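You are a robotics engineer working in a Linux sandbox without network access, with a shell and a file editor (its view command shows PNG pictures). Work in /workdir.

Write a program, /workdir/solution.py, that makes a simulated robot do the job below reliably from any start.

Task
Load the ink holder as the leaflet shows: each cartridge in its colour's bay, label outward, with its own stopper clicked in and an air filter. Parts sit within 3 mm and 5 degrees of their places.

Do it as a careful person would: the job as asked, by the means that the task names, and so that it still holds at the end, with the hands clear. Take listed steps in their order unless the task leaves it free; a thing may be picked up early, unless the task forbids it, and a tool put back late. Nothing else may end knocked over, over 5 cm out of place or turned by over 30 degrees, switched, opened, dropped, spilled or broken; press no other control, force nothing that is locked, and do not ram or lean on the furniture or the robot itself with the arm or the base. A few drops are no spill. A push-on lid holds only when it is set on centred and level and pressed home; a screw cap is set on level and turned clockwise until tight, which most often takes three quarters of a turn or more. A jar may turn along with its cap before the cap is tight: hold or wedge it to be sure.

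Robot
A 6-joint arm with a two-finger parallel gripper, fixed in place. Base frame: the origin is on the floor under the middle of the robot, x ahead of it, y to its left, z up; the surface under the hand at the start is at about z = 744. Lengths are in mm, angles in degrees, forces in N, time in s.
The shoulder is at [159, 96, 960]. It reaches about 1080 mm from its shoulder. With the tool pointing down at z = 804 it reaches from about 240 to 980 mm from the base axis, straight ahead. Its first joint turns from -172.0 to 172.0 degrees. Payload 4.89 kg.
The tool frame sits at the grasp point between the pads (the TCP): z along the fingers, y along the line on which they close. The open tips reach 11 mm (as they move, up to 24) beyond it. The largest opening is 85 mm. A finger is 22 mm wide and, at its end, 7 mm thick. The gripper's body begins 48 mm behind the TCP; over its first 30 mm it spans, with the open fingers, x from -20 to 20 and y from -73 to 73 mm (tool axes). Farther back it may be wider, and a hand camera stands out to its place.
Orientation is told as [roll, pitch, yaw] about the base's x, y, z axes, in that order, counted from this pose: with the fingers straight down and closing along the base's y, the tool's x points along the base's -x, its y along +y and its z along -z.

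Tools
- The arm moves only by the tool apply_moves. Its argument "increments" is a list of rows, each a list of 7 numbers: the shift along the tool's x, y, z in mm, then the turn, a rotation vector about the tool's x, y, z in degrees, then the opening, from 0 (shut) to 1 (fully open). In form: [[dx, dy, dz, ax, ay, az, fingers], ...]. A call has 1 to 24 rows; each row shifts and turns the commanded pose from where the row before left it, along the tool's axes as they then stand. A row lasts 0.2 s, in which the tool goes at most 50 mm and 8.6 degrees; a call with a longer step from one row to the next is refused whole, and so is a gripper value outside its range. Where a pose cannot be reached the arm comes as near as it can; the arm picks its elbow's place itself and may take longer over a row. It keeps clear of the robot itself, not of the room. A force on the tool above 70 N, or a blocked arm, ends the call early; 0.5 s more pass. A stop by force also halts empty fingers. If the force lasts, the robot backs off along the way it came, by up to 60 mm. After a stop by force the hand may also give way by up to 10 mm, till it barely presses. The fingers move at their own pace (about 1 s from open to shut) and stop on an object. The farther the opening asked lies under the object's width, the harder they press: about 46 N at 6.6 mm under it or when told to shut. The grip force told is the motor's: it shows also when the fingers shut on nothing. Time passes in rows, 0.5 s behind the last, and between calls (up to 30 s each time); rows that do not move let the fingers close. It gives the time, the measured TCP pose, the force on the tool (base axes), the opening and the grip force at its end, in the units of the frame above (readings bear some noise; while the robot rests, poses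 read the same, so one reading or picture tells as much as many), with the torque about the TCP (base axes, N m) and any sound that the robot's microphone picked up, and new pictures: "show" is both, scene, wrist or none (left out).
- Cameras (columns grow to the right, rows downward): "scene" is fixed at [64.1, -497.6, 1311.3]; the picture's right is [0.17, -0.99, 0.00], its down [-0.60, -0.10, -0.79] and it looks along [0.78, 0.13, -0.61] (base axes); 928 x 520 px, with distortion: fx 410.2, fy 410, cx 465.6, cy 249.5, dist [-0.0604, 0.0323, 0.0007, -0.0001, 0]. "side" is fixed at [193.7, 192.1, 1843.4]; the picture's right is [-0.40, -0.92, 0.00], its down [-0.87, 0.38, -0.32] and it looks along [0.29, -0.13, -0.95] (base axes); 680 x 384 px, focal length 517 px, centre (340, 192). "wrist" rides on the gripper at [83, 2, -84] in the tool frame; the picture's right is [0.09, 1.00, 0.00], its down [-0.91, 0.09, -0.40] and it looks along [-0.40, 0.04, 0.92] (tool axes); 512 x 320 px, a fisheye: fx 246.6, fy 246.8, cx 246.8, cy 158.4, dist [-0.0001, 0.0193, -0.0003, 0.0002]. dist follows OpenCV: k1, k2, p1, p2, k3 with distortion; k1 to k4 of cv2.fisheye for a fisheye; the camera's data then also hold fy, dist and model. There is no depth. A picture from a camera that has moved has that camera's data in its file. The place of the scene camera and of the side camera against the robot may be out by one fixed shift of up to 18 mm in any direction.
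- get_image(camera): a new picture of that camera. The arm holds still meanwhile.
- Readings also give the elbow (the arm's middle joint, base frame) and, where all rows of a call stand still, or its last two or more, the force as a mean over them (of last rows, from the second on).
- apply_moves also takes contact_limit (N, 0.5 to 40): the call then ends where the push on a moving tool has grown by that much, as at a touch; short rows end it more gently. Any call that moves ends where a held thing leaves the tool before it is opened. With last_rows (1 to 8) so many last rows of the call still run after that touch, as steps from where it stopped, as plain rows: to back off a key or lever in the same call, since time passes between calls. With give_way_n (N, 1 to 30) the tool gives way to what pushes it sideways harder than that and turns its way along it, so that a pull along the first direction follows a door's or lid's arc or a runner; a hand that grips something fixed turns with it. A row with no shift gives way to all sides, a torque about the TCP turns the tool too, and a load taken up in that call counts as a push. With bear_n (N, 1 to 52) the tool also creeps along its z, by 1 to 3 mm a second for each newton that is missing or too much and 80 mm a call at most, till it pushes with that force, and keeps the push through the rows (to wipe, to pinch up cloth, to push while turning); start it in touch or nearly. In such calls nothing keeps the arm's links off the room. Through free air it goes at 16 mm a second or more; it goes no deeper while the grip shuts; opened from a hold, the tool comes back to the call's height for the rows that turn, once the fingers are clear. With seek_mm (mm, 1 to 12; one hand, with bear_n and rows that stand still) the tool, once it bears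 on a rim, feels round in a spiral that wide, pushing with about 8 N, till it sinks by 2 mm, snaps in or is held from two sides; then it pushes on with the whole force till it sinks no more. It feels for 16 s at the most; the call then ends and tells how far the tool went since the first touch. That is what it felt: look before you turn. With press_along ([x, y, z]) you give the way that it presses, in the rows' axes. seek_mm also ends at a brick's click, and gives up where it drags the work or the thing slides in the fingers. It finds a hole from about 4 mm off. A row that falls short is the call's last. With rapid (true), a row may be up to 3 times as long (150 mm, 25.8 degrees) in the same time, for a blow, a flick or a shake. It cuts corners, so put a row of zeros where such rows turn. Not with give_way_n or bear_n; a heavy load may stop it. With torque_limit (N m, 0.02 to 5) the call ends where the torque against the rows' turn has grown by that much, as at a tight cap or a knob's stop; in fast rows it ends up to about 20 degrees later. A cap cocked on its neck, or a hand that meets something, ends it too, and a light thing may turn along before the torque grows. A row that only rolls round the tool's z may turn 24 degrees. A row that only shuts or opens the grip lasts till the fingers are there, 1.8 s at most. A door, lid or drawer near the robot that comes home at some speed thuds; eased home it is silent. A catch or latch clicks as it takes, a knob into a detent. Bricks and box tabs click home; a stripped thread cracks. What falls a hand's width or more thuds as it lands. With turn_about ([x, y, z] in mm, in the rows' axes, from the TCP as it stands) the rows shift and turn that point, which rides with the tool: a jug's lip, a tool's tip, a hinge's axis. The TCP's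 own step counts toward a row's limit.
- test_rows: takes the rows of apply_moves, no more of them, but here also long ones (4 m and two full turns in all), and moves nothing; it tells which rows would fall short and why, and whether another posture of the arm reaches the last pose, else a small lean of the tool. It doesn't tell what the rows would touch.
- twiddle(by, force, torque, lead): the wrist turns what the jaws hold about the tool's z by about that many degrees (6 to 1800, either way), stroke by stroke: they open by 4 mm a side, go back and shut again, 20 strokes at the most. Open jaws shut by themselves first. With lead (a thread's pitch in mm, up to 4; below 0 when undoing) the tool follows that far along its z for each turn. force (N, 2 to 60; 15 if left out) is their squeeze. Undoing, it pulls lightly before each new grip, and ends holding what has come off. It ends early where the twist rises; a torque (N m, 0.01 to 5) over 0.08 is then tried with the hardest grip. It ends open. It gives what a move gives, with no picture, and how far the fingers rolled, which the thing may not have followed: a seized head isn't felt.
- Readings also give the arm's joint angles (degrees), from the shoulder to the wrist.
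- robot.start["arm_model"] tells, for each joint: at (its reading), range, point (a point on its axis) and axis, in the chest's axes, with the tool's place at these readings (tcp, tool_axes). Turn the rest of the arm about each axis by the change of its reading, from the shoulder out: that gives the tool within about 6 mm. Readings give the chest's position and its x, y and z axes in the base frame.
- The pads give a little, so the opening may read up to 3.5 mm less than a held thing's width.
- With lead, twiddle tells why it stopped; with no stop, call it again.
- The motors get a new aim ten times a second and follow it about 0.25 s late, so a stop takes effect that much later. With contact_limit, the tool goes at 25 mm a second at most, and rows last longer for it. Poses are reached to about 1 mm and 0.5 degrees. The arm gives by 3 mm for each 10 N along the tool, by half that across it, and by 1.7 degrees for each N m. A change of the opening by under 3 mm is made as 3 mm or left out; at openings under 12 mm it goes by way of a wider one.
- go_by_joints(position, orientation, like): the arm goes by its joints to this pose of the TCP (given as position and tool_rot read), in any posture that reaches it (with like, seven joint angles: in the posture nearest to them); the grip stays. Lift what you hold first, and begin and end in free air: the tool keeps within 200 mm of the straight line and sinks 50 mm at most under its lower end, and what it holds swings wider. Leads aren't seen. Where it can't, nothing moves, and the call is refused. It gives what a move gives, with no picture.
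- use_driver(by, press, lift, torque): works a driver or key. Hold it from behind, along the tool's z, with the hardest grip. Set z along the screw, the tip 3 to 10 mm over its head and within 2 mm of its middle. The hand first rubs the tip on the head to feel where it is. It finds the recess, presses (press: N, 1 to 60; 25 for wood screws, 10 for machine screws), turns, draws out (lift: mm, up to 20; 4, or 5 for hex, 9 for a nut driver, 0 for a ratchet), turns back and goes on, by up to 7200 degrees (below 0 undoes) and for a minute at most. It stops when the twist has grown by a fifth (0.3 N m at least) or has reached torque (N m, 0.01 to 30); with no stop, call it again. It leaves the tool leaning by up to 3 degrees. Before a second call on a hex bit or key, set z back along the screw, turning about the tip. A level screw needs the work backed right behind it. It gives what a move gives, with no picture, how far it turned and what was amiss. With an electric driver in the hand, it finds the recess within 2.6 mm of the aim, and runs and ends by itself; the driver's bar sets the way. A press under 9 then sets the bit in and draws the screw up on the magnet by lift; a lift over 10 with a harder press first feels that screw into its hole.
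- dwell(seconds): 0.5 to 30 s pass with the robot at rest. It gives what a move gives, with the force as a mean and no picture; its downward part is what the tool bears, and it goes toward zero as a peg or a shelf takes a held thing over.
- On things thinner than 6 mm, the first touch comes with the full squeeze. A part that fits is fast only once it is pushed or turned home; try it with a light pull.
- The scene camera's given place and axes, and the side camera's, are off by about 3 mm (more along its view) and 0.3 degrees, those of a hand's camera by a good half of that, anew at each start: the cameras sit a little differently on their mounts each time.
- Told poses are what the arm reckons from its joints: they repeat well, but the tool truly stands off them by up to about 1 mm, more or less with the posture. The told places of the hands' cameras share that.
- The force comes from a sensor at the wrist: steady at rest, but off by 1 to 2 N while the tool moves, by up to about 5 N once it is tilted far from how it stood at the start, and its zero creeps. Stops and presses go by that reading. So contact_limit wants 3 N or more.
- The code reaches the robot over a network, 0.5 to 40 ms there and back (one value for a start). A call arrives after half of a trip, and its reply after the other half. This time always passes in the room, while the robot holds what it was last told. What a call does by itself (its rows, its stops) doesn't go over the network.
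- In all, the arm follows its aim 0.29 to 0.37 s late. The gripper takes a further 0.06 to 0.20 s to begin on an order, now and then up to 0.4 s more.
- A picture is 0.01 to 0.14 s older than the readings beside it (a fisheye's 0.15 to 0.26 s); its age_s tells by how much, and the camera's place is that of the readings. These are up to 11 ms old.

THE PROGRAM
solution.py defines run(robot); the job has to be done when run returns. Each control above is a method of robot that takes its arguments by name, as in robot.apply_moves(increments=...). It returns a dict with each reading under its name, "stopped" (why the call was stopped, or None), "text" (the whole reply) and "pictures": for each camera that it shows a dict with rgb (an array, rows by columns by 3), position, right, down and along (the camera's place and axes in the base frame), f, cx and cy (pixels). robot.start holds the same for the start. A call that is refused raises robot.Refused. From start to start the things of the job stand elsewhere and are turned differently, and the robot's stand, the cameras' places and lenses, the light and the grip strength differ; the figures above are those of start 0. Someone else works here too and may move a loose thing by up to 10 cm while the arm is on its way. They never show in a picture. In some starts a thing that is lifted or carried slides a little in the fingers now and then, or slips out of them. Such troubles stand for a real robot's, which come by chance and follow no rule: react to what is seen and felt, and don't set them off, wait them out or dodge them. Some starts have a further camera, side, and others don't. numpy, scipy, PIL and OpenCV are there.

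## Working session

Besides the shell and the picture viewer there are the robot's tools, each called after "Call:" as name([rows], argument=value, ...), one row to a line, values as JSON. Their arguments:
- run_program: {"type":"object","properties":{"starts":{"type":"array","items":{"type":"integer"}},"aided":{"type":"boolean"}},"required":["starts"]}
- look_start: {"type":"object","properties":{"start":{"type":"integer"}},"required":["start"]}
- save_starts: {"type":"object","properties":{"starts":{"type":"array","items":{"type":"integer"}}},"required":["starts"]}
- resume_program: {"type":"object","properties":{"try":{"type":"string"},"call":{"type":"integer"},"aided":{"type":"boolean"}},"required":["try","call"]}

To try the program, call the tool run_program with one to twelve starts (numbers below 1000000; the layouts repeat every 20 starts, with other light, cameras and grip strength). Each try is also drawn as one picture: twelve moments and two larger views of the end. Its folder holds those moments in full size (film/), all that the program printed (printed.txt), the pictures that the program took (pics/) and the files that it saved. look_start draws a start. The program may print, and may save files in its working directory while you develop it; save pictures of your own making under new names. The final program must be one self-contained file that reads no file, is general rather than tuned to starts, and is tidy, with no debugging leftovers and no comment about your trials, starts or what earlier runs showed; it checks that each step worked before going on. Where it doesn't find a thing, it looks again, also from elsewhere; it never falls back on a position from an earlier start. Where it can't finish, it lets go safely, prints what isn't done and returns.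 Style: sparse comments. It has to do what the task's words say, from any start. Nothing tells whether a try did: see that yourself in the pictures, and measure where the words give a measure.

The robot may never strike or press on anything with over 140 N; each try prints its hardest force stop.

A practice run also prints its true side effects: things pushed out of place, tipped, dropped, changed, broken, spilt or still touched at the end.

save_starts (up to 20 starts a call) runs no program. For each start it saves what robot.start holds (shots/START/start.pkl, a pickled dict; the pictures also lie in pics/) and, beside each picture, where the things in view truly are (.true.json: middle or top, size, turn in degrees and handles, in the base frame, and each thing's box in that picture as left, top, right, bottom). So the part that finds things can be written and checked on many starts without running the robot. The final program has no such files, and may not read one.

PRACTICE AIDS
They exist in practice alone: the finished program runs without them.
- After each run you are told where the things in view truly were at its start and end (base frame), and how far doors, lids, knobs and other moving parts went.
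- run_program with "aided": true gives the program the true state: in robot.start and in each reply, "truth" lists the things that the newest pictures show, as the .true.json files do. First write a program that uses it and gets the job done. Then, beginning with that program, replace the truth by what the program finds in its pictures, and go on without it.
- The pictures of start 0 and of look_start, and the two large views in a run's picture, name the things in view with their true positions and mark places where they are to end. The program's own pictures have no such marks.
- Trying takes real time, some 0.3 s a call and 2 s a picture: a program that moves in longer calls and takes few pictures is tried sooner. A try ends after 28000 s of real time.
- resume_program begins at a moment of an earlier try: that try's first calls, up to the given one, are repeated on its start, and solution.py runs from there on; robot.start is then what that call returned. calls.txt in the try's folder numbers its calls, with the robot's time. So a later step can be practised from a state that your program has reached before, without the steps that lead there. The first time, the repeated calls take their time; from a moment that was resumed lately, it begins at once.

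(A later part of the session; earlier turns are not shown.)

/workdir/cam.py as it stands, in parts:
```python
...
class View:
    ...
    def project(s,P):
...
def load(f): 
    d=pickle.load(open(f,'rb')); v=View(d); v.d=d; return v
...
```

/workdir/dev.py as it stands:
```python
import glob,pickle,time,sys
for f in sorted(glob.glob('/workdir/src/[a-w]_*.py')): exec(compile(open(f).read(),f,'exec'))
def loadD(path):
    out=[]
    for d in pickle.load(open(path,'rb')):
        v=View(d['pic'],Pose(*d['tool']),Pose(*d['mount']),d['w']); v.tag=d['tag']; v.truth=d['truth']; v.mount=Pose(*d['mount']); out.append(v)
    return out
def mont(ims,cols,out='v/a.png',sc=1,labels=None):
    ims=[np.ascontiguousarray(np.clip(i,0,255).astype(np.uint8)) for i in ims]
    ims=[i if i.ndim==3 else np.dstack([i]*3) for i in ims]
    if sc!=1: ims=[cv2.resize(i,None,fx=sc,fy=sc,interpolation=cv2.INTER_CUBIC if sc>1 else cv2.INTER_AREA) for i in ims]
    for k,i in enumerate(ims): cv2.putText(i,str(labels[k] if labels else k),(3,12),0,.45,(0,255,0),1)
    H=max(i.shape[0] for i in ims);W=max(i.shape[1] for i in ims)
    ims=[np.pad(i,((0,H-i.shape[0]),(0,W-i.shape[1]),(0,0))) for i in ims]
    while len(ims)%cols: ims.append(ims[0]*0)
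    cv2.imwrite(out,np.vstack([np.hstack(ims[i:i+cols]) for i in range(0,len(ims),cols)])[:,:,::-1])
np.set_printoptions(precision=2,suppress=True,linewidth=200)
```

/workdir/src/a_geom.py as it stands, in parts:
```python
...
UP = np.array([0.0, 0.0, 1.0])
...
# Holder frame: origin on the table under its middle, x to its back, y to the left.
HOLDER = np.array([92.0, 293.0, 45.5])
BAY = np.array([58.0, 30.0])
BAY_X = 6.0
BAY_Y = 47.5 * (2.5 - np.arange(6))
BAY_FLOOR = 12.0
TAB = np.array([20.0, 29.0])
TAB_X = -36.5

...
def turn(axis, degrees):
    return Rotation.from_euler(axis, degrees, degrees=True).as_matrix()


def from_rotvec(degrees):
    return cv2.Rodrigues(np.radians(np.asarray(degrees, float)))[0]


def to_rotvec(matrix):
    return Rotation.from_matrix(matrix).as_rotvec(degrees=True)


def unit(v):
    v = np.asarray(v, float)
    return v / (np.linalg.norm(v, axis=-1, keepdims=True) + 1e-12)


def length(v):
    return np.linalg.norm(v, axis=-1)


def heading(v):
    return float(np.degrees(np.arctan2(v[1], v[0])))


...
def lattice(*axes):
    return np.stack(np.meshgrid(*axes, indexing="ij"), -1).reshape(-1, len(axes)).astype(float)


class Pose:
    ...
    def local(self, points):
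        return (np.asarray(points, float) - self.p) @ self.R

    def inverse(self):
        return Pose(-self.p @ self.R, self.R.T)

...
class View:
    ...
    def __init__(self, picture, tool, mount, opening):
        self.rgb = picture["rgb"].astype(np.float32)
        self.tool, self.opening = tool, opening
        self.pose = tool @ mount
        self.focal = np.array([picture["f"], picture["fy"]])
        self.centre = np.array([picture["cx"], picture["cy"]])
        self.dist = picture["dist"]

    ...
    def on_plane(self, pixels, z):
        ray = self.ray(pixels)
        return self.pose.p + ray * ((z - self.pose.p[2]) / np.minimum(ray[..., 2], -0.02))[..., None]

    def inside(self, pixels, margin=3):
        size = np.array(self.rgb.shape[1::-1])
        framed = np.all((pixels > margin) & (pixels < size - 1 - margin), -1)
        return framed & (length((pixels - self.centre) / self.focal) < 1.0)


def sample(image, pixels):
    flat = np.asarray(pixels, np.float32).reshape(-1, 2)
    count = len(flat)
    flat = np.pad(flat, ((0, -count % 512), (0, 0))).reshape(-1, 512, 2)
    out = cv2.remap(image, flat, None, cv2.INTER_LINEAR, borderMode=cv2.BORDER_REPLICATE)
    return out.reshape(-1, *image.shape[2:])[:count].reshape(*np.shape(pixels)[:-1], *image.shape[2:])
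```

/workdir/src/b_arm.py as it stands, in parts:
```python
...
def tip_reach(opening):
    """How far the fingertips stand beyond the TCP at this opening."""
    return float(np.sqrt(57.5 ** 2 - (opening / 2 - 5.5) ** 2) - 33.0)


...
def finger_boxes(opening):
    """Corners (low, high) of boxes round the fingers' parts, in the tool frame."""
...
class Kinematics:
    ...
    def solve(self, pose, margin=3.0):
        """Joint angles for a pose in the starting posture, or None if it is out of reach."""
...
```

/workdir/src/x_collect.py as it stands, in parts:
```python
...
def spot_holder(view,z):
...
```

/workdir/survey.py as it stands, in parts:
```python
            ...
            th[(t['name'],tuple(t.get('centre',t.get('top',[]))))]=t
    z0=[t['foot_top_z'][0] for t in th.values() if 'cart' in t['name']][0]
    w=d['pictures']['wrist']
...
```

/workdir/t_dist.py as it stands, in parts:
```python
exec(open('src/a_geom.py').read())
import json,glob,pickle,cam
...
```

```bash
cd /workdir; mkdir -p data; for d in runs/007_start* runs/008_start* runs/009_start*; do s=${d##*start}; cp $d/D.pkl data/D$s.pkl; done
cat > src/c_edges.py <<'E'


def outline(corners, spacing=3.0, closed=True, trim=1.5):
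    """Points along a polygon's sides, each with a second one a little further on."""
    corners = np.asarray(corners, float)
    pairs = []
    for a, b in zip(corners, np.roll(corners, -1, 0) if closed else corners[1:]):
        along = np.linspace(trim, length(b - a) - trim, max(2, int(length(b - a) / spacing)))
        points = a + along[:, None] * unit(b - a)
        pairs.append(np.stack([points, points + 0.2 * unit(b - a)], 1))
    return np.concatenate(pairs)


def rectangle(middle, size):
    return np.asarray(middle) + np.array([[-1, -1, 0], [1, -1, 0], [1, 1, 0], [-1, 1, 0]]) * np.r_[size[:2], 0] / 2


def circle(middle, radius, count=20):
    angles = np.linspace(0, 2 * np.pi, count, endpoint=False)[:, None] + [0, 0.03]
    return np.asarray(middle) + radius * np.stack([np.cos(angles), np.sin(angles), 0 * angles], -1)


def hand_mask(view):
    """The pixels that the fingers may cover."""
    mask = np.zeros(view.rgb.shape[:2], np.uint8)
    for low, high in finger_boxes(view.opening):
        pixels = view.project(view.tool(lattice(*np.linspace(low, high, 3).T)))
        cv2.fillConvexPoly(mask, cv2.convexHull(np.round(pixels).astype(np.int32)), 1)
    return cv2.dilate(mask, np.ones((5, 5), np.uint8))


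def find_edges(view, pairs, reach, brighter=0, weakest=4.0):
    """Looks across projected model edges for the picture's edge.

    brighter is 1 where the side to the edge's left is the lighter one, -1 for the other, 0 for either.
    Gives the pixels found, the edges' normals and which of them count.
    """
    pixels = view.project(pairs)
    start, along = pixels[:, 0], unit(pixels[:, 1] - pixels[:, 0])
    normal = along[:, ::-1] * [1, -1]
    steps = np.arange(-reach - 1, reach + 1.01, 0.5)
    line = start[:, None] + steps[:, None] * normal[:, None]
    profile = sum(sample(view.rgb, line + side * along[:, None]) for side in (-1, 0, 1)) / 3
    slope = ndimage.gaussian_filter1d(profile, 1.2, axis=1, order=1, mode="nearest") * 2
    strength = length(slope) / np.sqrt(3) * (np.reshape(brighter, (-1, 1)) * slope.sum(-1) >= 0)
    favoured = strength * np.exp(-0.5 * (steps / reach) ** 2)
    peaks = (strength[:, 1:-1] >= strength[:, :-2]) & (strength[:, 1:-1] >= strength[:, 2:])
    best = (favoured[:, 1:-1] * peaks).argmax(1) + 1
    rows = np.arange(len(best))
    before, top, after = (strength[rows, best + k] for k in (-1, 0, 1))
    offset = steps[best] + np.clip(0.25 * (before - after) / (before + after - 2 * top - 1e-6), -0.25, 0.25)
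    good = peaks[rows, best - 1] & (top > weakest) & view.inside(start)
    return start + offset[:, None] * normal, normal, good


def edge_errors(view, points, found):
    pixels, normal, good = found
    return ((view.project(points) - pixels) * normal).sum(-1)[good]
E
cat > t_cal.py <<'E'
from dev import *
exec(open('src/x_collect.py').read().split('def run')[0])
def holder_edges(g):
    pitch,bx,bl,bw,tw,tb,tz=g
    Y=pitch*(2.5-np.arange(6))
    bays=np.concatenate([outline(rectangle([bx,y,0],[bl,bw]),6) for y in Y])
    tabs=np.concatenate([outline([[-45,y-tw/2,tz],[tb,y-tw/2,tz],[tb,y+tw/2,tz],[-45,y+tw/2,tz]],6,closed=False) for y in Y[1:]])
    return np.concatenate([bays,tabs]),np.r_[-np.ones(len(bays)),np.ones(len(tabs))]
def pads(w,f):
    h=w/2+f[0]; t=tip_reach(w)+f[1]; th=f[2]
    one=np.concatenate([outline([[11,h+th,t-7],[11,h+th,t],[11,h,t],[-11,h,t],[-11,h,t-25]],1.5,closed=False,trim=1)])
    return np.concatenate([one,one*[1,-1,1]])
out={}
for s in range(20):
    V=loadD(f'data/D{s}.pkl')
    sc,H=spot_holder(V[0],785)
    C=[v for v in V if v.tag=='cal']; M=V[0].mount; mask=hand_mask(C[0])
    x=np.r_[H.p,heading(H.R[:,0]),np.zeros(6),47.5,58,30,29,-26.5,0]
    def st(x):
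        for v in C: v.pose=v.tool@Pose(M.p+x[4:7],from_rotvec(x[7:10])@M.R)
        E,b=holder_edges([x[10],6,*x[11:16]])
        return Pose(x[:3],turn('z',x[3]))(E),b
    for it,reach in enumerate((12,10,6,3,2,2)):
        E,b=st(x); F=[]
        for v in C:
            p,n,g=find_edges(v,E,reach,b,2.5); F.append((p,n,g&(sample(mask,p)==0)))
        x0=x.copy()
        def res(x):
            E,b=st(x); return np.concatenate([edge_errors(v,E[:,0],f) for v,f in zip(C,F)]+[np.repeat(x[4:7]/1.7*.3,20),np.repeat(x[7:10]/.17*.3,20),np.repeat((x-x0)[4:]*(3 if it<2 else 0),50)])
        r=least_squares(res,x,loss='cauchy',f_scale=reach/5,max_nfev=15); x=r.x
    st(x)
    f=np.array([0,0,7.,0,0])
    for reach in (5,3,2):
        P=lambda f:pads(85,f)+[f[3],f[4],0]
        F=[find_edges(v,v.tool(P(f)),reach,0,8) for v in C]
        f=least_squares(lambda f:np.concatenate([edge_errors(v,v.tool(P(f))[:,0],q) for v,q in zip(C,F)]+[np.repeat(f[3]*10,50)]),f,loss='cauchy',f_scale=.5).x
    z0=[t['foot_top_z'][0] for t in V[0].truth if 'cart' in t['name']][0]
    print(s,'%.2f'%sc,x[:4]-[0,0,z0,0],x[4:10],x[10:],'%.2f'%np.median(abs(r.fun[:-720])),f)
    out[s]=x
pickle.dump(out,open('data/cal0.pkl','wb'))
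E
time python3 t_cal.py
```

```text
Traceback (most recent call last):
  File "/workdir/t_cal.py", line 30, in <module>
    r=least_squares(res,x,loss='cauchy',f_scale=reach/5,max_nfev=15); x=r.x
    return func(*args, **kwargs)
    result = trf(vector_fun.fun, vector_fun.jac, x0, f0, J0, lb, ub, ftol, xtol,
                 gtol, max_nfev, x_scale, loss_function, tr_solver,
                 tr_options.copy(), verbose, callback=callback_wrapped)
    return trf_no_bounds(
        fun, jac, x0, f0, J0, ftol, xtol, gtol, max_nfev, x_scale,
        loss_function, tr_solver, tr_options, verbose, callback=callback)
    f_new = fun(x_new)
    self._update_fun()
    ~~~~~~~~~~~~~~~~^^
    self.f = self.fun_wrapped(xp_copy(self.x))
             ~~~~~~~~~~~~~~~~^^^^^^^^^^^^^^^^^
    return np.atleast_1d(self.fun(x))
                         ~~~~~~~~^^^
    return self.f(x, *self.args, **self.kwargs)
           ~~~~~~^^^^^^^^^^^^^^^^^^^^^^^^^^^^^^
  File "/workdir/t_cal.py", line 29, in res
    E,b=st(x); return np.concatenate([edge_errors(v,E[:,0],f) for v,f in zip(C,F)]+[np.repeat(x[4:7]/1.7*.3,20),np.repeat(x[7:10]/.17*.3,20),np.repeat((x-x0)[4:]*(3 if it<2 else 0),50)])
                                      ~~~~~~~~~~~^^^^^^^^^^^^
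  File "/workdir/src/c_edges.py", line 58, in edge_errors
    return ((view.project(points) - pixels) * normal).sum(-1)[good]
             ~~~~~~~~~~~~~~~~~~~~~^~~~~~~~
ValueError: operands could not be broadcast together with shapes (206,2) (218,2) 

real	0m0.929s
user	0m1.073s
sys	0m0.113s
```

```bash
cd /workdir; cat >> src/c_edges.py <<'E'


def robust_fit(errors, start, scale, spread=None, rounds=3):
    """Gauss-Newton steps that discount errors beyond scale; spread ties the values to zero."""
    x = np.array(start, float)
    tie = np.zeros(len(x)) if spread is None else 1 / np.square(spread)
    for _ in range(rounds):
        e = errors(x)
        J = np.stack([(errors(x + d) - e) / 0.01 for d in 0.01 * np.eye(len(x))], 1)
        weighted = J.T / (1 + (e / scale) ** 2)
        x -= np.linalg.solve(weighted @ J + np.diag(tie + 0.01), weighted @ e + tie * x)
    return x
E
sed -i 's/\[bl,bw\]),6)/[bl,bw]),6.7)/; s/,6,closed=False/,6.7,closed=False/' t_cal.py
python3 - <<'E'
s=open('/workdir/t_cal.py').read()
s=s.replace("""+[np.repeat(x[4:7]/1.7*.3,20),np.repeat(x[7:10]/.17*.3,20),np.repeat((x-x0)[4:]*(3 if it<2 else 0),50)])""",")")
s=s.replace("r=least_squares(res,x,loss='cauchy',f_scale=reach/5,max_nfev=15); x=r.x","x=X0+robust_fit(lambda d:res(X0+d),x-X0,reach/5,np.r_[[99]*4,np.r_[[1.]*3,[.1]*3,[2]*6]*(1 if it>1 else .001)])")
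s=s.replace("    def st(x):","    X0=x.copy()\n    def st(x):").replace("r.fun[:-720]","res(x)")
s=s.replace("1.5,closed=False,trim=1","1.55,closed=False,trim=1")
s=s.replace("f=least_squares(lambda f:np.concatenate([edge_errors(v,v.tool(P(f))[:,0],q) for v,q in zip(C,F)]+[np.repeat(f[3]*10,50)]),f,loss='cauchy',f_scale=.5).x","f=robust_fit(lambda f:np.concatenate([edge_errors(v,v.tool(P(f))[:,0],q) for v,q in zip(C,FF)]),f,.5,[9,9,99,.001,9])").replace("F=[find_edges(v,v.tool","FF=[find_edges(v,v.tool")
s=s.replace("one=np.concatenate([outline([[11,h+th,t-7],[11,h+th,t],[11,h,t],[-11,h,t],[-11,h,t-25]],1.55,closed=False,trim=1)])","one=np.concatenate([outline([[11,h+th,t-7],[11,h+th,t]],1.55,closed=False,trim=1),outline([[11,h+6.5,t],[11,h,t],[-11,h,t],[-11,h,t-25]],1.55,closed=False,trim=1)])")
open('/workdir/t_cal.py','w').write(s)
E
time python3 t_cal.py
```

```text
0 0.85 [561.48 -91.26  46.37  -3.54] [-0.2   2.35 -0.06 -0.16 -0.07 -0.09] [ 46.7   57.04  29.17  28.15 -26.47   0.48] 0.13 [-0.06 -0.02  6.32 -0.    0.32]
1 0.81 [732.66 180.48  44.75   5.79] [-1.53 -0.32 -1.05 -0.02 -0.1  -0.03] [ 47.16  57.65  29.52  28.39 -26.84   0.49] 0.16 [ 0.39 -0.1   6.5  -0.    0.38]
2 0.87 [617.31 -25.74  45.41  -2.14] [ 0.33  0.09 -0.26  0.03 -0.06  0.01] [ 46.88  57.27  29.25  28.3  -26.68   0.43] 0.14 [0.11 0.03 6.37 0.   0.  ]
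3 0.85 [616.18 -27.53  45.61   2.57] [-0.17 -0.38 -0.31 -0.03 -0.06  0.06] [ 47.13  57.35  29.12  28.66 -26.74   0.48] 0.15 [ 0.41 -0.09  6.37 -0.    0.24]
4 0.82 [690.45 -91.27  45.85  -2.37] [ 0.07  1.08 -0.33 -0.   -0.06  0.01] [ 46.51  56.88  29.14  27.98 -26.41   0.44] 0.13 [-0.21  1.2   6.21  0.   -0.  ]
5 0.86 [659.39  15.26  44.62   2.04] [ 1.39 -0.67  0.42  0.02 -0.01  0.08] [ 47.46  57.95  29.7   28.61 -27.     0.47] 0.15 [ 0.42 -1.38  6.56 -0.    0.1 ]
6 0.87 [613.61 122.07  45.99   6.36] [-1.38  0.67 -0.25 -0.07 -0.15  0.01] [ 47.21  57.73  29.5   28.41 -26.89   0.38] 0.15 [ 0.22 -0.82  6.43 -0.    0.09]
7 0.85 [684.29 -11.46  45.26   3.47] [-1.93  2.77 -1.77 -0.09 -0.09 -0.01] [ 46.95  57.23  29.12  28.42 -26.64   0.45] 0.16 [ 0.33  0.67  6.32 -0.    0.42]
8 0.81 [ 662.61 -171.69   46.3     4.11] [-0.21  2.07 -0.69 -0.08 -0.1  -0.01] [ 46.07  56.26  28.74  27.87 -26.05   0.38] 0.13 [-0.48  1.88  5.93 -0.    0.01]
9 0.80 [740.91  13.99  45.85   4.95] [-0.83  0.86 -0.72  0.03 -0.03 -0.03] [ 46.97  56.8   28.6   28.82 -26.3    0.45] 0.18 [ 0.61  1.38  6.19 -0.   -0.11]
10 0.86 [647.81 105.41  45.95   4.85] [-0.97 -0.31 -0.93 -0.11 -0.16  0.02] [ 46.51  56.83  29.06  28.07 -26.37   0.53] 0.16 [-0.34  0.27  6.14 -0.    0.37]
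11 0.79 [ 712.94 -134.8    46.74   -6.78] [-1.26 -0.11 -0.74 -0.03 -0.16  0.05] [ 46.65  56.8   28.93  28.25 -26.4    0.53] 0.16 [-0.15  0.3   6.16  0.    0.1 ]
12 0.83 [733.47  49.22  46.99  -0.99] [-1.13 -0.08 -0.51 -0.04 -0.18  0.  ] [ 46.96  57.28  29.19  28.41 -26.64   0.45] 0.14 [ 0.11 -0.31  6.23 -0.    0.29]
13 0.77 [745.39  83.54  45.32   3.71] [ 0.26  0.33 -0.59 -0.06 -0.1   0.07] [ 47.31  57.79  29.45  28.61 -26.95   0.46] 0.15 [ 0.3  -0.93  6.42 -0.    0.19]
14 0.77 [ 751.5  -107.9    45.87   -1.99] [-0.4   0.89 -1.6  -0.07 -0.13  0.02] [ 46.    56.25  28.82  27.78 -26.04   0.4 ] 0.17 [-0.73  1.8   5.96 -0.    0.28]
15 0.80 [718.43 -39.72  45.47  -4.59] [-0.43  0.12 -0.94  0.08 -0.09  0.04] [ 46.7   57.    29.13  28.21 -26.49   0.41] 0.13 [ 0.    1.01  6.3  -0.   -0.09]
16 0.86 [617.85 -20.41  44.86  -1.4 ] [-0.85  2.05 -0.71 -0.09 -0.14 -0.1 ] [ 47.23  57.38  29.01  28.7  -26.77   0.48] 0.15 [ 0.37 -0.62  6.34 -0.    0.18]
17 0.89 [569.66  55.58  45.44  -2.27] [-0.62  0.78 -0.77 -0.06 -0.1  -0.  ] [ 47.08  57.13  28.91  28.74 -26.56   0.47] 0.14 [ 0.4  -0.52  6.25 -0.    0.09]
18 0.86 [716.33 -83.68  45.57   0.91] [-1.13  2.15 -0.71 -0.03 -0.15  0.03] [ 46.89  57.09  29.18  28.39 -26.52   0.62] 0.15 [0.03 0.36 6.18 0.   0.  ]
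19 0.88 [653.73  15.67  45.01  -5.24] [-1.45  1.38 -0.52 -0.08 -0.13 -0.05] [ 47.06  57.52  29.45  28.36 -26.8    0.43] 0.14 [ 0.22 -0.17  6.37  0.    0.1 ]
real	0m17.131s
user	0m17.034s
sys	0m0.405s
```

```bash
cd /workdir; python3 - <<'E'
s=open('/workdir/t_cal.py').read()
s=s.replace("47.5,58,30,29,-26.5,0]","47,57.3,29.3,28.4,-26.6,0.45,0,0,0,0,0]; F0=C[0].focal.copy(); C0=C[0].centre.copy(); K0=list(C[0].dist)")
s=s.replace("from_rotvec(x[7:10])@M.R)","from_rotvec(x[7:10])@M.R); v.focal=F0*(1+x[16]/100+np.array([1,-1])*x[19]/100); v.centre=C0+x[17:19]; v.dist=[K0[0]+x[20]/100,*K0[1:]]")
s=s.replace("[2]*6]","[2]*11]").replace("x[10:]","x[10:16],x[16:]").replace("x[:4]-[0,0,z0,0]","'%.1f'%(x[2]-z0)")
open('/workdir/t_cal.py','w').write(s)
E
time python3 t_cal.py
```

```text
0 0.85 46.4 [ 0.08  1.43  0.23  0.01 -0.01 -0.06] [ 46.69  57.    29.17  28.15 -26.46   0.45] [ 0.05 -1.6  -0.8   0.02 -0.47] 0.12 [-0.01  0.22  6.35 -0.   -0.05]
1 0.81 44.8 [-1.12 -0.41 -0.68  0.01 -0.02 -0.03] [ 47.17  57.65  29.53  28.38 -26.85   0.45] [-0.02 -0.15 -1.    0.02 -0.36] 0.16 [ 0.5   0.26  6.57 -0.    0.37]
2 0.87 45.4 [0.39 0.19 0.1  0.01 0.   0.01] [ 46.85  57.24  29.24  28.26 -26.66   0.44] [-0.    0.2  -0.52  0.09 -0.4 ] 0.13 [0.06 0.2  6.36 0.   0.04]
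3 0.85 45.7 [-0.08 -0.39 -0.01 -0.01 -0.    0.06] [ 46.99  57.19  29.02  28.56 -26.66   0.51] [ 0.22 -0.01 -0.53  0.1  -0.47] 0.14 [ 0.32  0.19  6.34 -0.    0.23]
4 0.82 45.8 [ 0.12  1.03 -0.04  0.   -0.    0.01] [ 46.51  56.88  29.15  27.98 -26.41   0.44] [-0.05 -0.11 -0.45  0.07 -0.38] 0.14 [-0.23  1.33  6.22  0.   -0.03]
5 0.86 44.4 [ 0.76 -0.38  0.58 -0.02  0.01  0.07] [ 47.7   58.25  29.84  28.74 -27.17   0.5 ] [-0.62  0.48  0.42  0.14  0.18] 0.15 [ 0.28 -1.98  6.51 -0.    0.24]
6 0.87 46.3 [-0.45  0.52  0.25 -0.01 -0.04  0.01] [ 46.71  57.18  29.18  28.1  -26.58   0.35] [ 0.9  -0.53 -1.73  0.03 -0.49] 0.13 [ 0.24  0.37  6.45 -0.    0.08]
7 0.85 45.3 [-1.49  2.34 -1.34  0.01  0.01  0.  ] [ 46.99  57.28  29.16  28.44 -26.68   0.43] [-0.12 -0.78 -1.09  0.03 -0.2 ] 0.17 [ 0.45  0.99  6.4  -0.    0.28]
8 0.81 46.1 [-0.15  1.47 -0.21 -0.   -0.02  0.  ] [ 46.26  56.51  28.86  27.99 -26.2    0.39] [-0.42 -1.08 -0.66  0.11 -0.46] 0.12 [-0.44  1.87  5.95 -0.   -0.26]
9 0.80 46.1 [-0.46  0.89 -0.34  0.02 -0.   -0.03] [ 46.77  56.55  28.47  28.67 -26.14   0.46] [ 0.43  0.08 -0.6   0.02 -0.97] 0.18 [ 0.6   1.96  6.17  0.   -0.09]
10 0.86 45.8 [-0.49 -0.81 -0.29 -0.03 -0.02  0.04] [ 46.7   57.09  29.18  28.16 -26.52   0.46] [-0.46 -0.98 -1.27  0.08 -0.08] 0.15 [-0.19  0.56  6.24 -0.    0.14]
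11 0.79 46.8 [-0.73 -0.08 -0.19 -0.03 -0.03  0.05] [ 46.57  56.71  28.89  28.18 -26.35   0.45] [ 0.06  0.16 -1.44  0.1  -0.42] 0.14 [-0.09  0.85  6.2   0.    0.11]
12 0.83 47.1 [-0.27 -0.3   0.12 -0.01 -0.03  0.01] [ 46.73  57.02  29.05  28.26 -26.5    0.4 ] [ 0.43 -0.5  -1.76  0.05 -0.47] 0.12 [ 0.17  0.57  6.28 -0.    0.17]
13 0.77 45.0 [ 0.22  0.17 -0.03 -0.02  0.    0.08] [ 47.6   58.16  29.62  28.77 -27.16   0.47] [-0.67 -0.31 -0.64  0.15 -0.08] 0.14 [ 0.32 -1.05  6.45 -0.    0.11]
14 0.77 45.4 [-0.32  0.44 -0.88 -0.01  0.01  0.03] [ 46.57  56.96  29.19  28.11 -26.44   0.36] [-1.2  -0.77 -0.98  0.15 -0.17] 0.15 [-0.55  1.49  6.06 -0.    0.08]
15 0.80 45.2 [-0.4   0.54 -0.48  0.01 -0.01  0.03] [ 46.98  57.34  29.31  28.36 -26.69   0.41] [-0.59  0.71 -0.7   0.11 -0.17] 0.12 [0.07 0.91 6.33 0.   0.07]
16 0.86 44.9 [ 0.02  1.31 -0.17  0.03 -0.01 -0.08] [ 47.2   57.33  29.01  28.68 -26.76   0.41] [ 0.05 -1.1  -1.67 -0.01 -0.28] 0.14 [ 0.58  0.07  6.45 -0.   -0.18]
17 0.89 45.5 [-0.15  0.5  -0.28 -0.01 -0.    0.01] [ 47.01  57.05  28.87  28.68 -26.51   0.44] [ 0.13 -0.54 -1.1   0.07 -0.62] 0.13 [ 0.44 -0.04  6.28 -0.   -0.05]
18 0.86 45.6 [-0.5   1.84 -0.06  0.01 -0.03  0.04] [ 46.94  57.14  29.21  28.42 -26.56   0.56] [-0.12 -0.42 -1.48  0.04 -0.48] 0.15 [ 0.17  0.85  6.25  0.   -0.13]
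19 0.88 45.3 [-0.49  0.64  0.03  0.   -0.03 -0.03] [ 46.71  57.09  29.23  28.13 -26.56   0.38] [ 0.76 -1.1  -1.73  0.   -0.81] 0.13 [ 0.29  0.93  6.4   0.   -0.27]
real	0m19.809s
user	0m19.743s
sys	0m0.405s
```

```bash
cd /workdir; sed -i 's/\[1.\]\*3,\[.1\]\*3,\[2\]\*11\]/[5.]*3,[.2]*3,.0001,[2]*5,[.0001]*5]/; s/x\[10:16\],x\[16:\]/x[10:16]/' t_cal.py; python3 t_cal.py
```

```text
0 0.85 46.2 [ 0.55  2.16 -1.06 -0.19 -0.13 -0.15] [ 47.    57.4   29.35  28.32 -26.68   0.5 ] 0.12 [ 0.24 -0.47  6.48 -0.    0.27]
1 0.81 45.0 [-1.82 -0.52 -0.55 -0.05 -0.09 -0.09] [ 47.    57.44  29.41  28.28 -26.73   0.47] 0.16 [ 0.25  0.1   6.41 -0.    0.33]
2 0.87 45.3 [ 0.83  0.24 -0.57  0.05 -0.14  0.04] [ 47.    57.42  29.33  28.36 -26.77   0.43] 0.13 [ 0.29 -0.01  6.47  0.    0.05]
3 0.85 45.7 [-0.26 -0.38  0.23 -0.04 -0.1   0.11] [ 47.    57.19  29.04  28.58 -26.65   0.47] 0.15 [ 0.34  0.26  6.35 -0.    0.17]
4 0.82 45.6 [ 1.04  1.32 -2.11  0.03 -0.1   0.04] [ 47.    57.47  29.45  28.27 -26.76   0.47] 0.14 [0.26 0.38 6.49 0.   0.06]
5 0.86 44.9 [ 0.95 -0.54  2.37  0.03 -0.1   0.17] [ 47.    57.42  29.41  28.31 -26.69   0.42] 0.15 [ 0.14 -0.18  6.41 -0.    0.08]
6 0.87 46.2 [-1.41  0.65  0.64 -0.09 -0.23  0.02] [ 47.    57.5   29.37  28.28 -26.76   0.35] 0.14 [ 0.14 -0.21  6.38 -0.    0.05]
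7 0.85 45.4 [-2.    2.96 -2.24 -0.07 -0.04  0.05] [ 47.    57.31  29.15  28.45 -26.69   0.45] 0.15 [ 0.33  0.25  6.32 -0.    0.47]
8 0.81 45.6 [ 1.77  2.35 -4.07 -0.05 -0.18  0.01] [ 47.    57.39  29.32  28.42 -26.71   0.43] 0.13 [ 0.39  0.29  6.33 -0.    0.07]
9 0.80 45.9 [-0.94  1.08 -1.06  0.09  0.02 -0.05] [ 47.    56.83  28.61  28.82 -26.31   0.5 ] 0.18 [0.59 1.07 6.18 0.   0.04]
10 0.86 45.6 [ 0.27 -0.64 -2.69 -0.2  -0.26  0.04] [ 47.    57.43  29.37  28.33 -26.72   0.5 ] 0.15 [ 0.18 -0.42  6.41 -0.    0.14]
11 0.79 46.5 [-0.3  -0.1  -1.97 -0.04 -0.26  0.11] [ 47.    57.22  29.15  28.45 -26.65   0.52] 0.16 [ 0.26 -0.16  6.37  0.    0.07]
12 0.83 47.0 [-0.64 -0.16 -0.48 -0.06 -0.3   0.  ] [ 47.    57.35  29.22  28.43 -26.68   0.42] 0.13 [ 0.26 -0.13  6.31 -0.    0.23]
13 0.77 45.7 [ 0.11  0.45  0.69 -0.07 -0.21  0.16] [ 47.    57.44  29.26  28.42 -26.75   0.4 ] 0.15 [ 0.15 -0.12  6.35 -0.    0.15]
14 0.77 45.2 [ 1.62  0.97 -5.44 -0.07 -0.21  0.06] [ 47.    57.47  29.44  28.37 -26.74   0.42] 0.15 [ 0.2   0.    6.44 -0.    0.29]
15 0.80 45.3 [ 0.32  0.48 -2.11  0.14 -0.14  0.11] [ 47.    57.36  29.32  28.38 -26.7    0.42] 0.12 [0.31 0.52 6.43 0.   0.06]
16 0.86 45.2 [-0.93  1.98  0.17 -0.08 -0.22 -0.19] [ 47.    57.1   28.87  28.56 -26.62   0.43] 0.14 [ 0.29 -0.03  6.27  0.    0.23]
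17 0.89 45.6 [-0.56  0.77 -0.44 -0.06 -0.16  0.01] [ 47.    57.03  28.86  28.68 -26.51   0.44] 0.14 [ 0.39 -0.29  6.23 -0.    0.06]
18 0.86 45.6 [-0.58  2.56 -1.03  0.03 -0.25  0.15] [ 47.    57.26  29.24  28.46 -26.61   0.59] 0.15 [ 0.22  0.32  6.27 -0.    0.11]
19 0.88 45.1 [-1.38  1.3  -0.23 -0.09 -0.18 -0.08] [ 47.    57.45  29.41  28.31 -26.76   0.41] 0.14 [0.22 0.04 6.36 0.   0.08]
```

```bash
cd /workdir; python3 - <<'E'
s=open('src/a_geom.py').read()
s=s.replace("[92.0, 293.0, 45.5]","[91.0, 290.0, 45.7]").replace("[58.0, 30.0]","[57.3, 29.2]").replace("47.5 * ","47.0 * ").replace("[20.0, 29.0]","[19.0, 28.4]").replace("TAB_X = -36.5","TAB_X = -36.2")
s=s.replace('''        self.tool, self.opening = tool, opening
        self.pose = tool @ mount
''','''        self.tool, self.opening = tool, opening
        self.pose = tool @ mount
''').replace('picture["cy"]])','picture["cy"]]) - 0.5')
open('src/a_geom.py','w').write(s)
E
cat > src/d_holder.py <<'E'


def plan_view(view, image, frame, xs, ys):
    """The picture as it falls on the frame's x-y plane, and where it is known."""
    pixels = view.project(frame(lattice(xs, ys, [0]).reshape(len(xs), len(ys), 3)))
    return sample(image, pixels), view.inside(pixels) & (sample(hand_mask(view), pixels) == 0)


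def spot_holder(view, top):
    """The best match for the holder's top on a level plane: (score, pose of the holder)."""
    def relief(image):
        image = np.log(image + 0.03)
        return cv2.GaussianBlur(image, (0, 0), 1) - 0.7 * cv2.GaussianBlur(image, (0, 0), 7)

    x, y = np.arange(-60, 61, 3.0)[:, None], np.arange(-162, 163, 3.0)[None]
    aside = np.abs(y[..., None] - BAY_Y).min(-1)
    pattern = np.full((x.size, y.size), 0.8, np.float32)
    pattern[(abs(x) < HOLDER[0] / 2) & (abs(y) < HOLDER[1] / 2)] = 0.3
    pattern[(abs(x - BAY_X) < BAY[0] / 2) & (aside < BAY[1] / 2)] = 0.1
    pattern[(abs(x - TAB_X) < TAB[0] / 2) & (aside < TAB[1] / 2)] = 0.7
    xs, ys = np.arange(-360, 360, 3.0), np.arange(-510, 510, 3.0)
    matches = []
    for yaw in range(-45, 46, 2):
        frame = Pose(view.on_plane(view.centre, top), turn("z", yaw))
        image, _ = plan_view(view, view.rgb.max(-1) / 255, frame, xs, ys)
        score = cv2.matchTemplate(relief(image), relief(pattern), cv2.TM_CCOEFF_NORMED)
        i, j = np.unravel_index(score.argmax(), score.shape)
        middle = frame([xs[i + x.size // 2], ys[j + y.size // 2], -HOLDER[2]])
        matches.append((score[i, j], Pose(middle, frame.R)))
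    return max(matches, key=lambda match: match[0])


def pad_edges(opening):
    inner, outer, tip = opening / 2 + 0.25, opening / 2 + 6.6, tip_reach(opening)
    one = outline([[11, outer, tip - 7], [11, outer, tip], [11, inner, tip], [-11, inner, tip],
                   [-11, inner, tip - 25]], 2.0, closed=False)
    return np.concatenate([one, one * [1, -1, 1]])


def fit_holder(views, holder, mount):
    """Refines the holder's pose together with the camera's seat on the hand; also gives the share of edges met."""
    rims = np.concatenate([outline(rectangle([BAY_X, y, HOLDER[2]], BAY), 6) for y in BAY_Y])
    tabs = np.concatenate([outline(rectangle([TAB_X, y, HOLDER[2] + 0.45], TAB), 6, closed=False) for y in BAY_Y])
    edges, brighter = np.concatenate([rims, tabs]), np.r_[-np.ones(len(rims)), np.ones(len(tabs))]
    pads = pad_edges(views[0].opening)
    hand = hand_mask(views[0])

    def adopt(x):
        seat = Pose(mount.p + x[4:7], from_rotvec(x[7:]) @ mount.R)
        for view in views:
            view.pose = view.tool @ seat
        return holder @ Pose(x[:3], from_rotvec(x[3] * UP)), seat

    def errors(x):
        points = adopt(x)[0](edges[:, 0])
        return np.concatenate([edge_errors(view, points, found) for view, found in zip(views, on_holder)]
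                              + [edge_errors(view, view.tool(pads[:, 0]), found) for view, found in zip(views, on_pads)])

    x = np.zeros(10)
    for reach in (14, 10, 6, 4, 2, 2):
        placed = adopt(x)[0](edges)
        on_holder = [find_edges(view, placed, reach, brighter, 2.5) for view in views]
        on_holder = [(pixels, normal, good & (sample(hand, pixels) == 0)) for pixels, normal, good in on_holder]
        on_pads = [find_edges(view, view.tool(pads), reach, 0, 8) for view in views] if reach < 5 else []
        x = robust_fit(errors, x, reach / 5, np.r_[[99] * 4, np.repeat([5, 0.15], 3) * (1 if reach < 8 else 0.001)])
    return *adopt(x), np.sum(np.abs(errors(x)) < 0.7) / (len(views) * (len(edges) + len(pads)))
E
cat > t_cal2.py <<'E'
from dev import *
out={}
for s in range(20):
    V=loadD(f'data/D{s}.pkl'); t=time.time()
    sc,H=spot_holder(V[0],788)
    H,M,q=fit_holder([v for v in V if v.tag=='cal'],H,V[0].mount)
    z0=[t['foot_top_z'][0] for t in V[0].truth if 'cart' in t['name']][0]
    print(s,'%.2f %.2f'%(sc,q),H.p-[0,0,z0],M.p-V[0].mount.p,to_rotvec(M.R@V[0].mount.R.T),'%.1f'%(time.time()-t))
    out[s]=(H.p,H.R,M.p,M.R)
pickle.dump(out,open('data/cal.pkl','wb'))
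E
python3 t_cal2.py | tail -8
cat >> dev.py <<'E'
def loadS(s):
    c=pickle.load(open('/workdir/data/cal.pkl','rb'))[s]; H=Pose(*c[:2]); M=Pose(*c[2:])
    V=loadD(f'/workdir/data/D{s}.pkl')
    for v in V: v.tool=H.inverse()@v.tool; v.pose=v.tool@M
    T=[dict(t,centre=H.local(t['centre']),yaw=t['yaw']-heading(H.R[:,0])) for t in V[0].truth]
    return V,T,H
E
cat > t_mos.py <<'E'
from dev import *
import warnings; warnings.simplefilter('ignore')
xs=np.arange(-300,330,2.);ys=np.arange(-640,640,2.)
ims=[]
for s in range(20):
    V,T,H=loadS(s); L=[]
    for v in V[1:]:
        im,ok=plan_view(v,v.rgb,Pose(),xs,ys)
        d=length(lattice(xs,ys).reshape(len(xs),len(ys),2)-v.pose.p[:2])/v.pose.p[2]
        im[~ok|(d>.95)]=np.nan; L.append(im)
    ims.append(np.nan_to_num(np.nanmedian(L,0)))
pickle.dump(ims,open('data/mos.pkl','wb'))
o=[]
for im in ims:
    im=im.copy()
    for x in (-200,200): im[(x+300)//2,::4]=(0,255,0)
    for y in (-400,0,400): im[::4,(y+640)//2]=(0,255,0)
    o.append(im[::-1,::-1])
mont(o,3,sc=.9)
E
python3 t_mos.py
```

```text
12 0.84 0.88 [733.48  49.22   1.4 ] [-0.35 -0.54 -0.5 ] [-0.06 -0.25  0.04] 0.8
13 0.76 0.88 [745.27  83.52   0.32] [ 0.64 -0.05  0.53] [-0.04 -0.22  0.07] 0.8
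14 0.75 0.88 [ 751.85 -107.95   -0.21] [ 2.04  0.44 -5.64] [-0.09 -0.19  0.08] 0.9
15 0.78 0.89 [718.58 -39.75  -0.01] [ 0.29  0.29 -2.59] [ 0.2  -0.    0.13] 0.8
16 0.85 0.89 [617.82 -20.4   -0.43] [-0.68  1.56  0.04] [-0.05 -0.17 -0.17] 0.8
17 0.89 0.87 [569.71  55.59  -0.33] [-0.55  0.57 -0.25] [-0.   -0.04  0.01] 0.9
18 0.86 0.89 [716.4  -83.67   0.48] [-0.18  2.19 -1.52] [ 0.08 -0.24  0.11] 0.9
19 0.87 0.88 [653.69  15.66  -0.29] [-0.98  1.06 -0.4 ] [-0.02 -0.17 -0.11] 0.9
```

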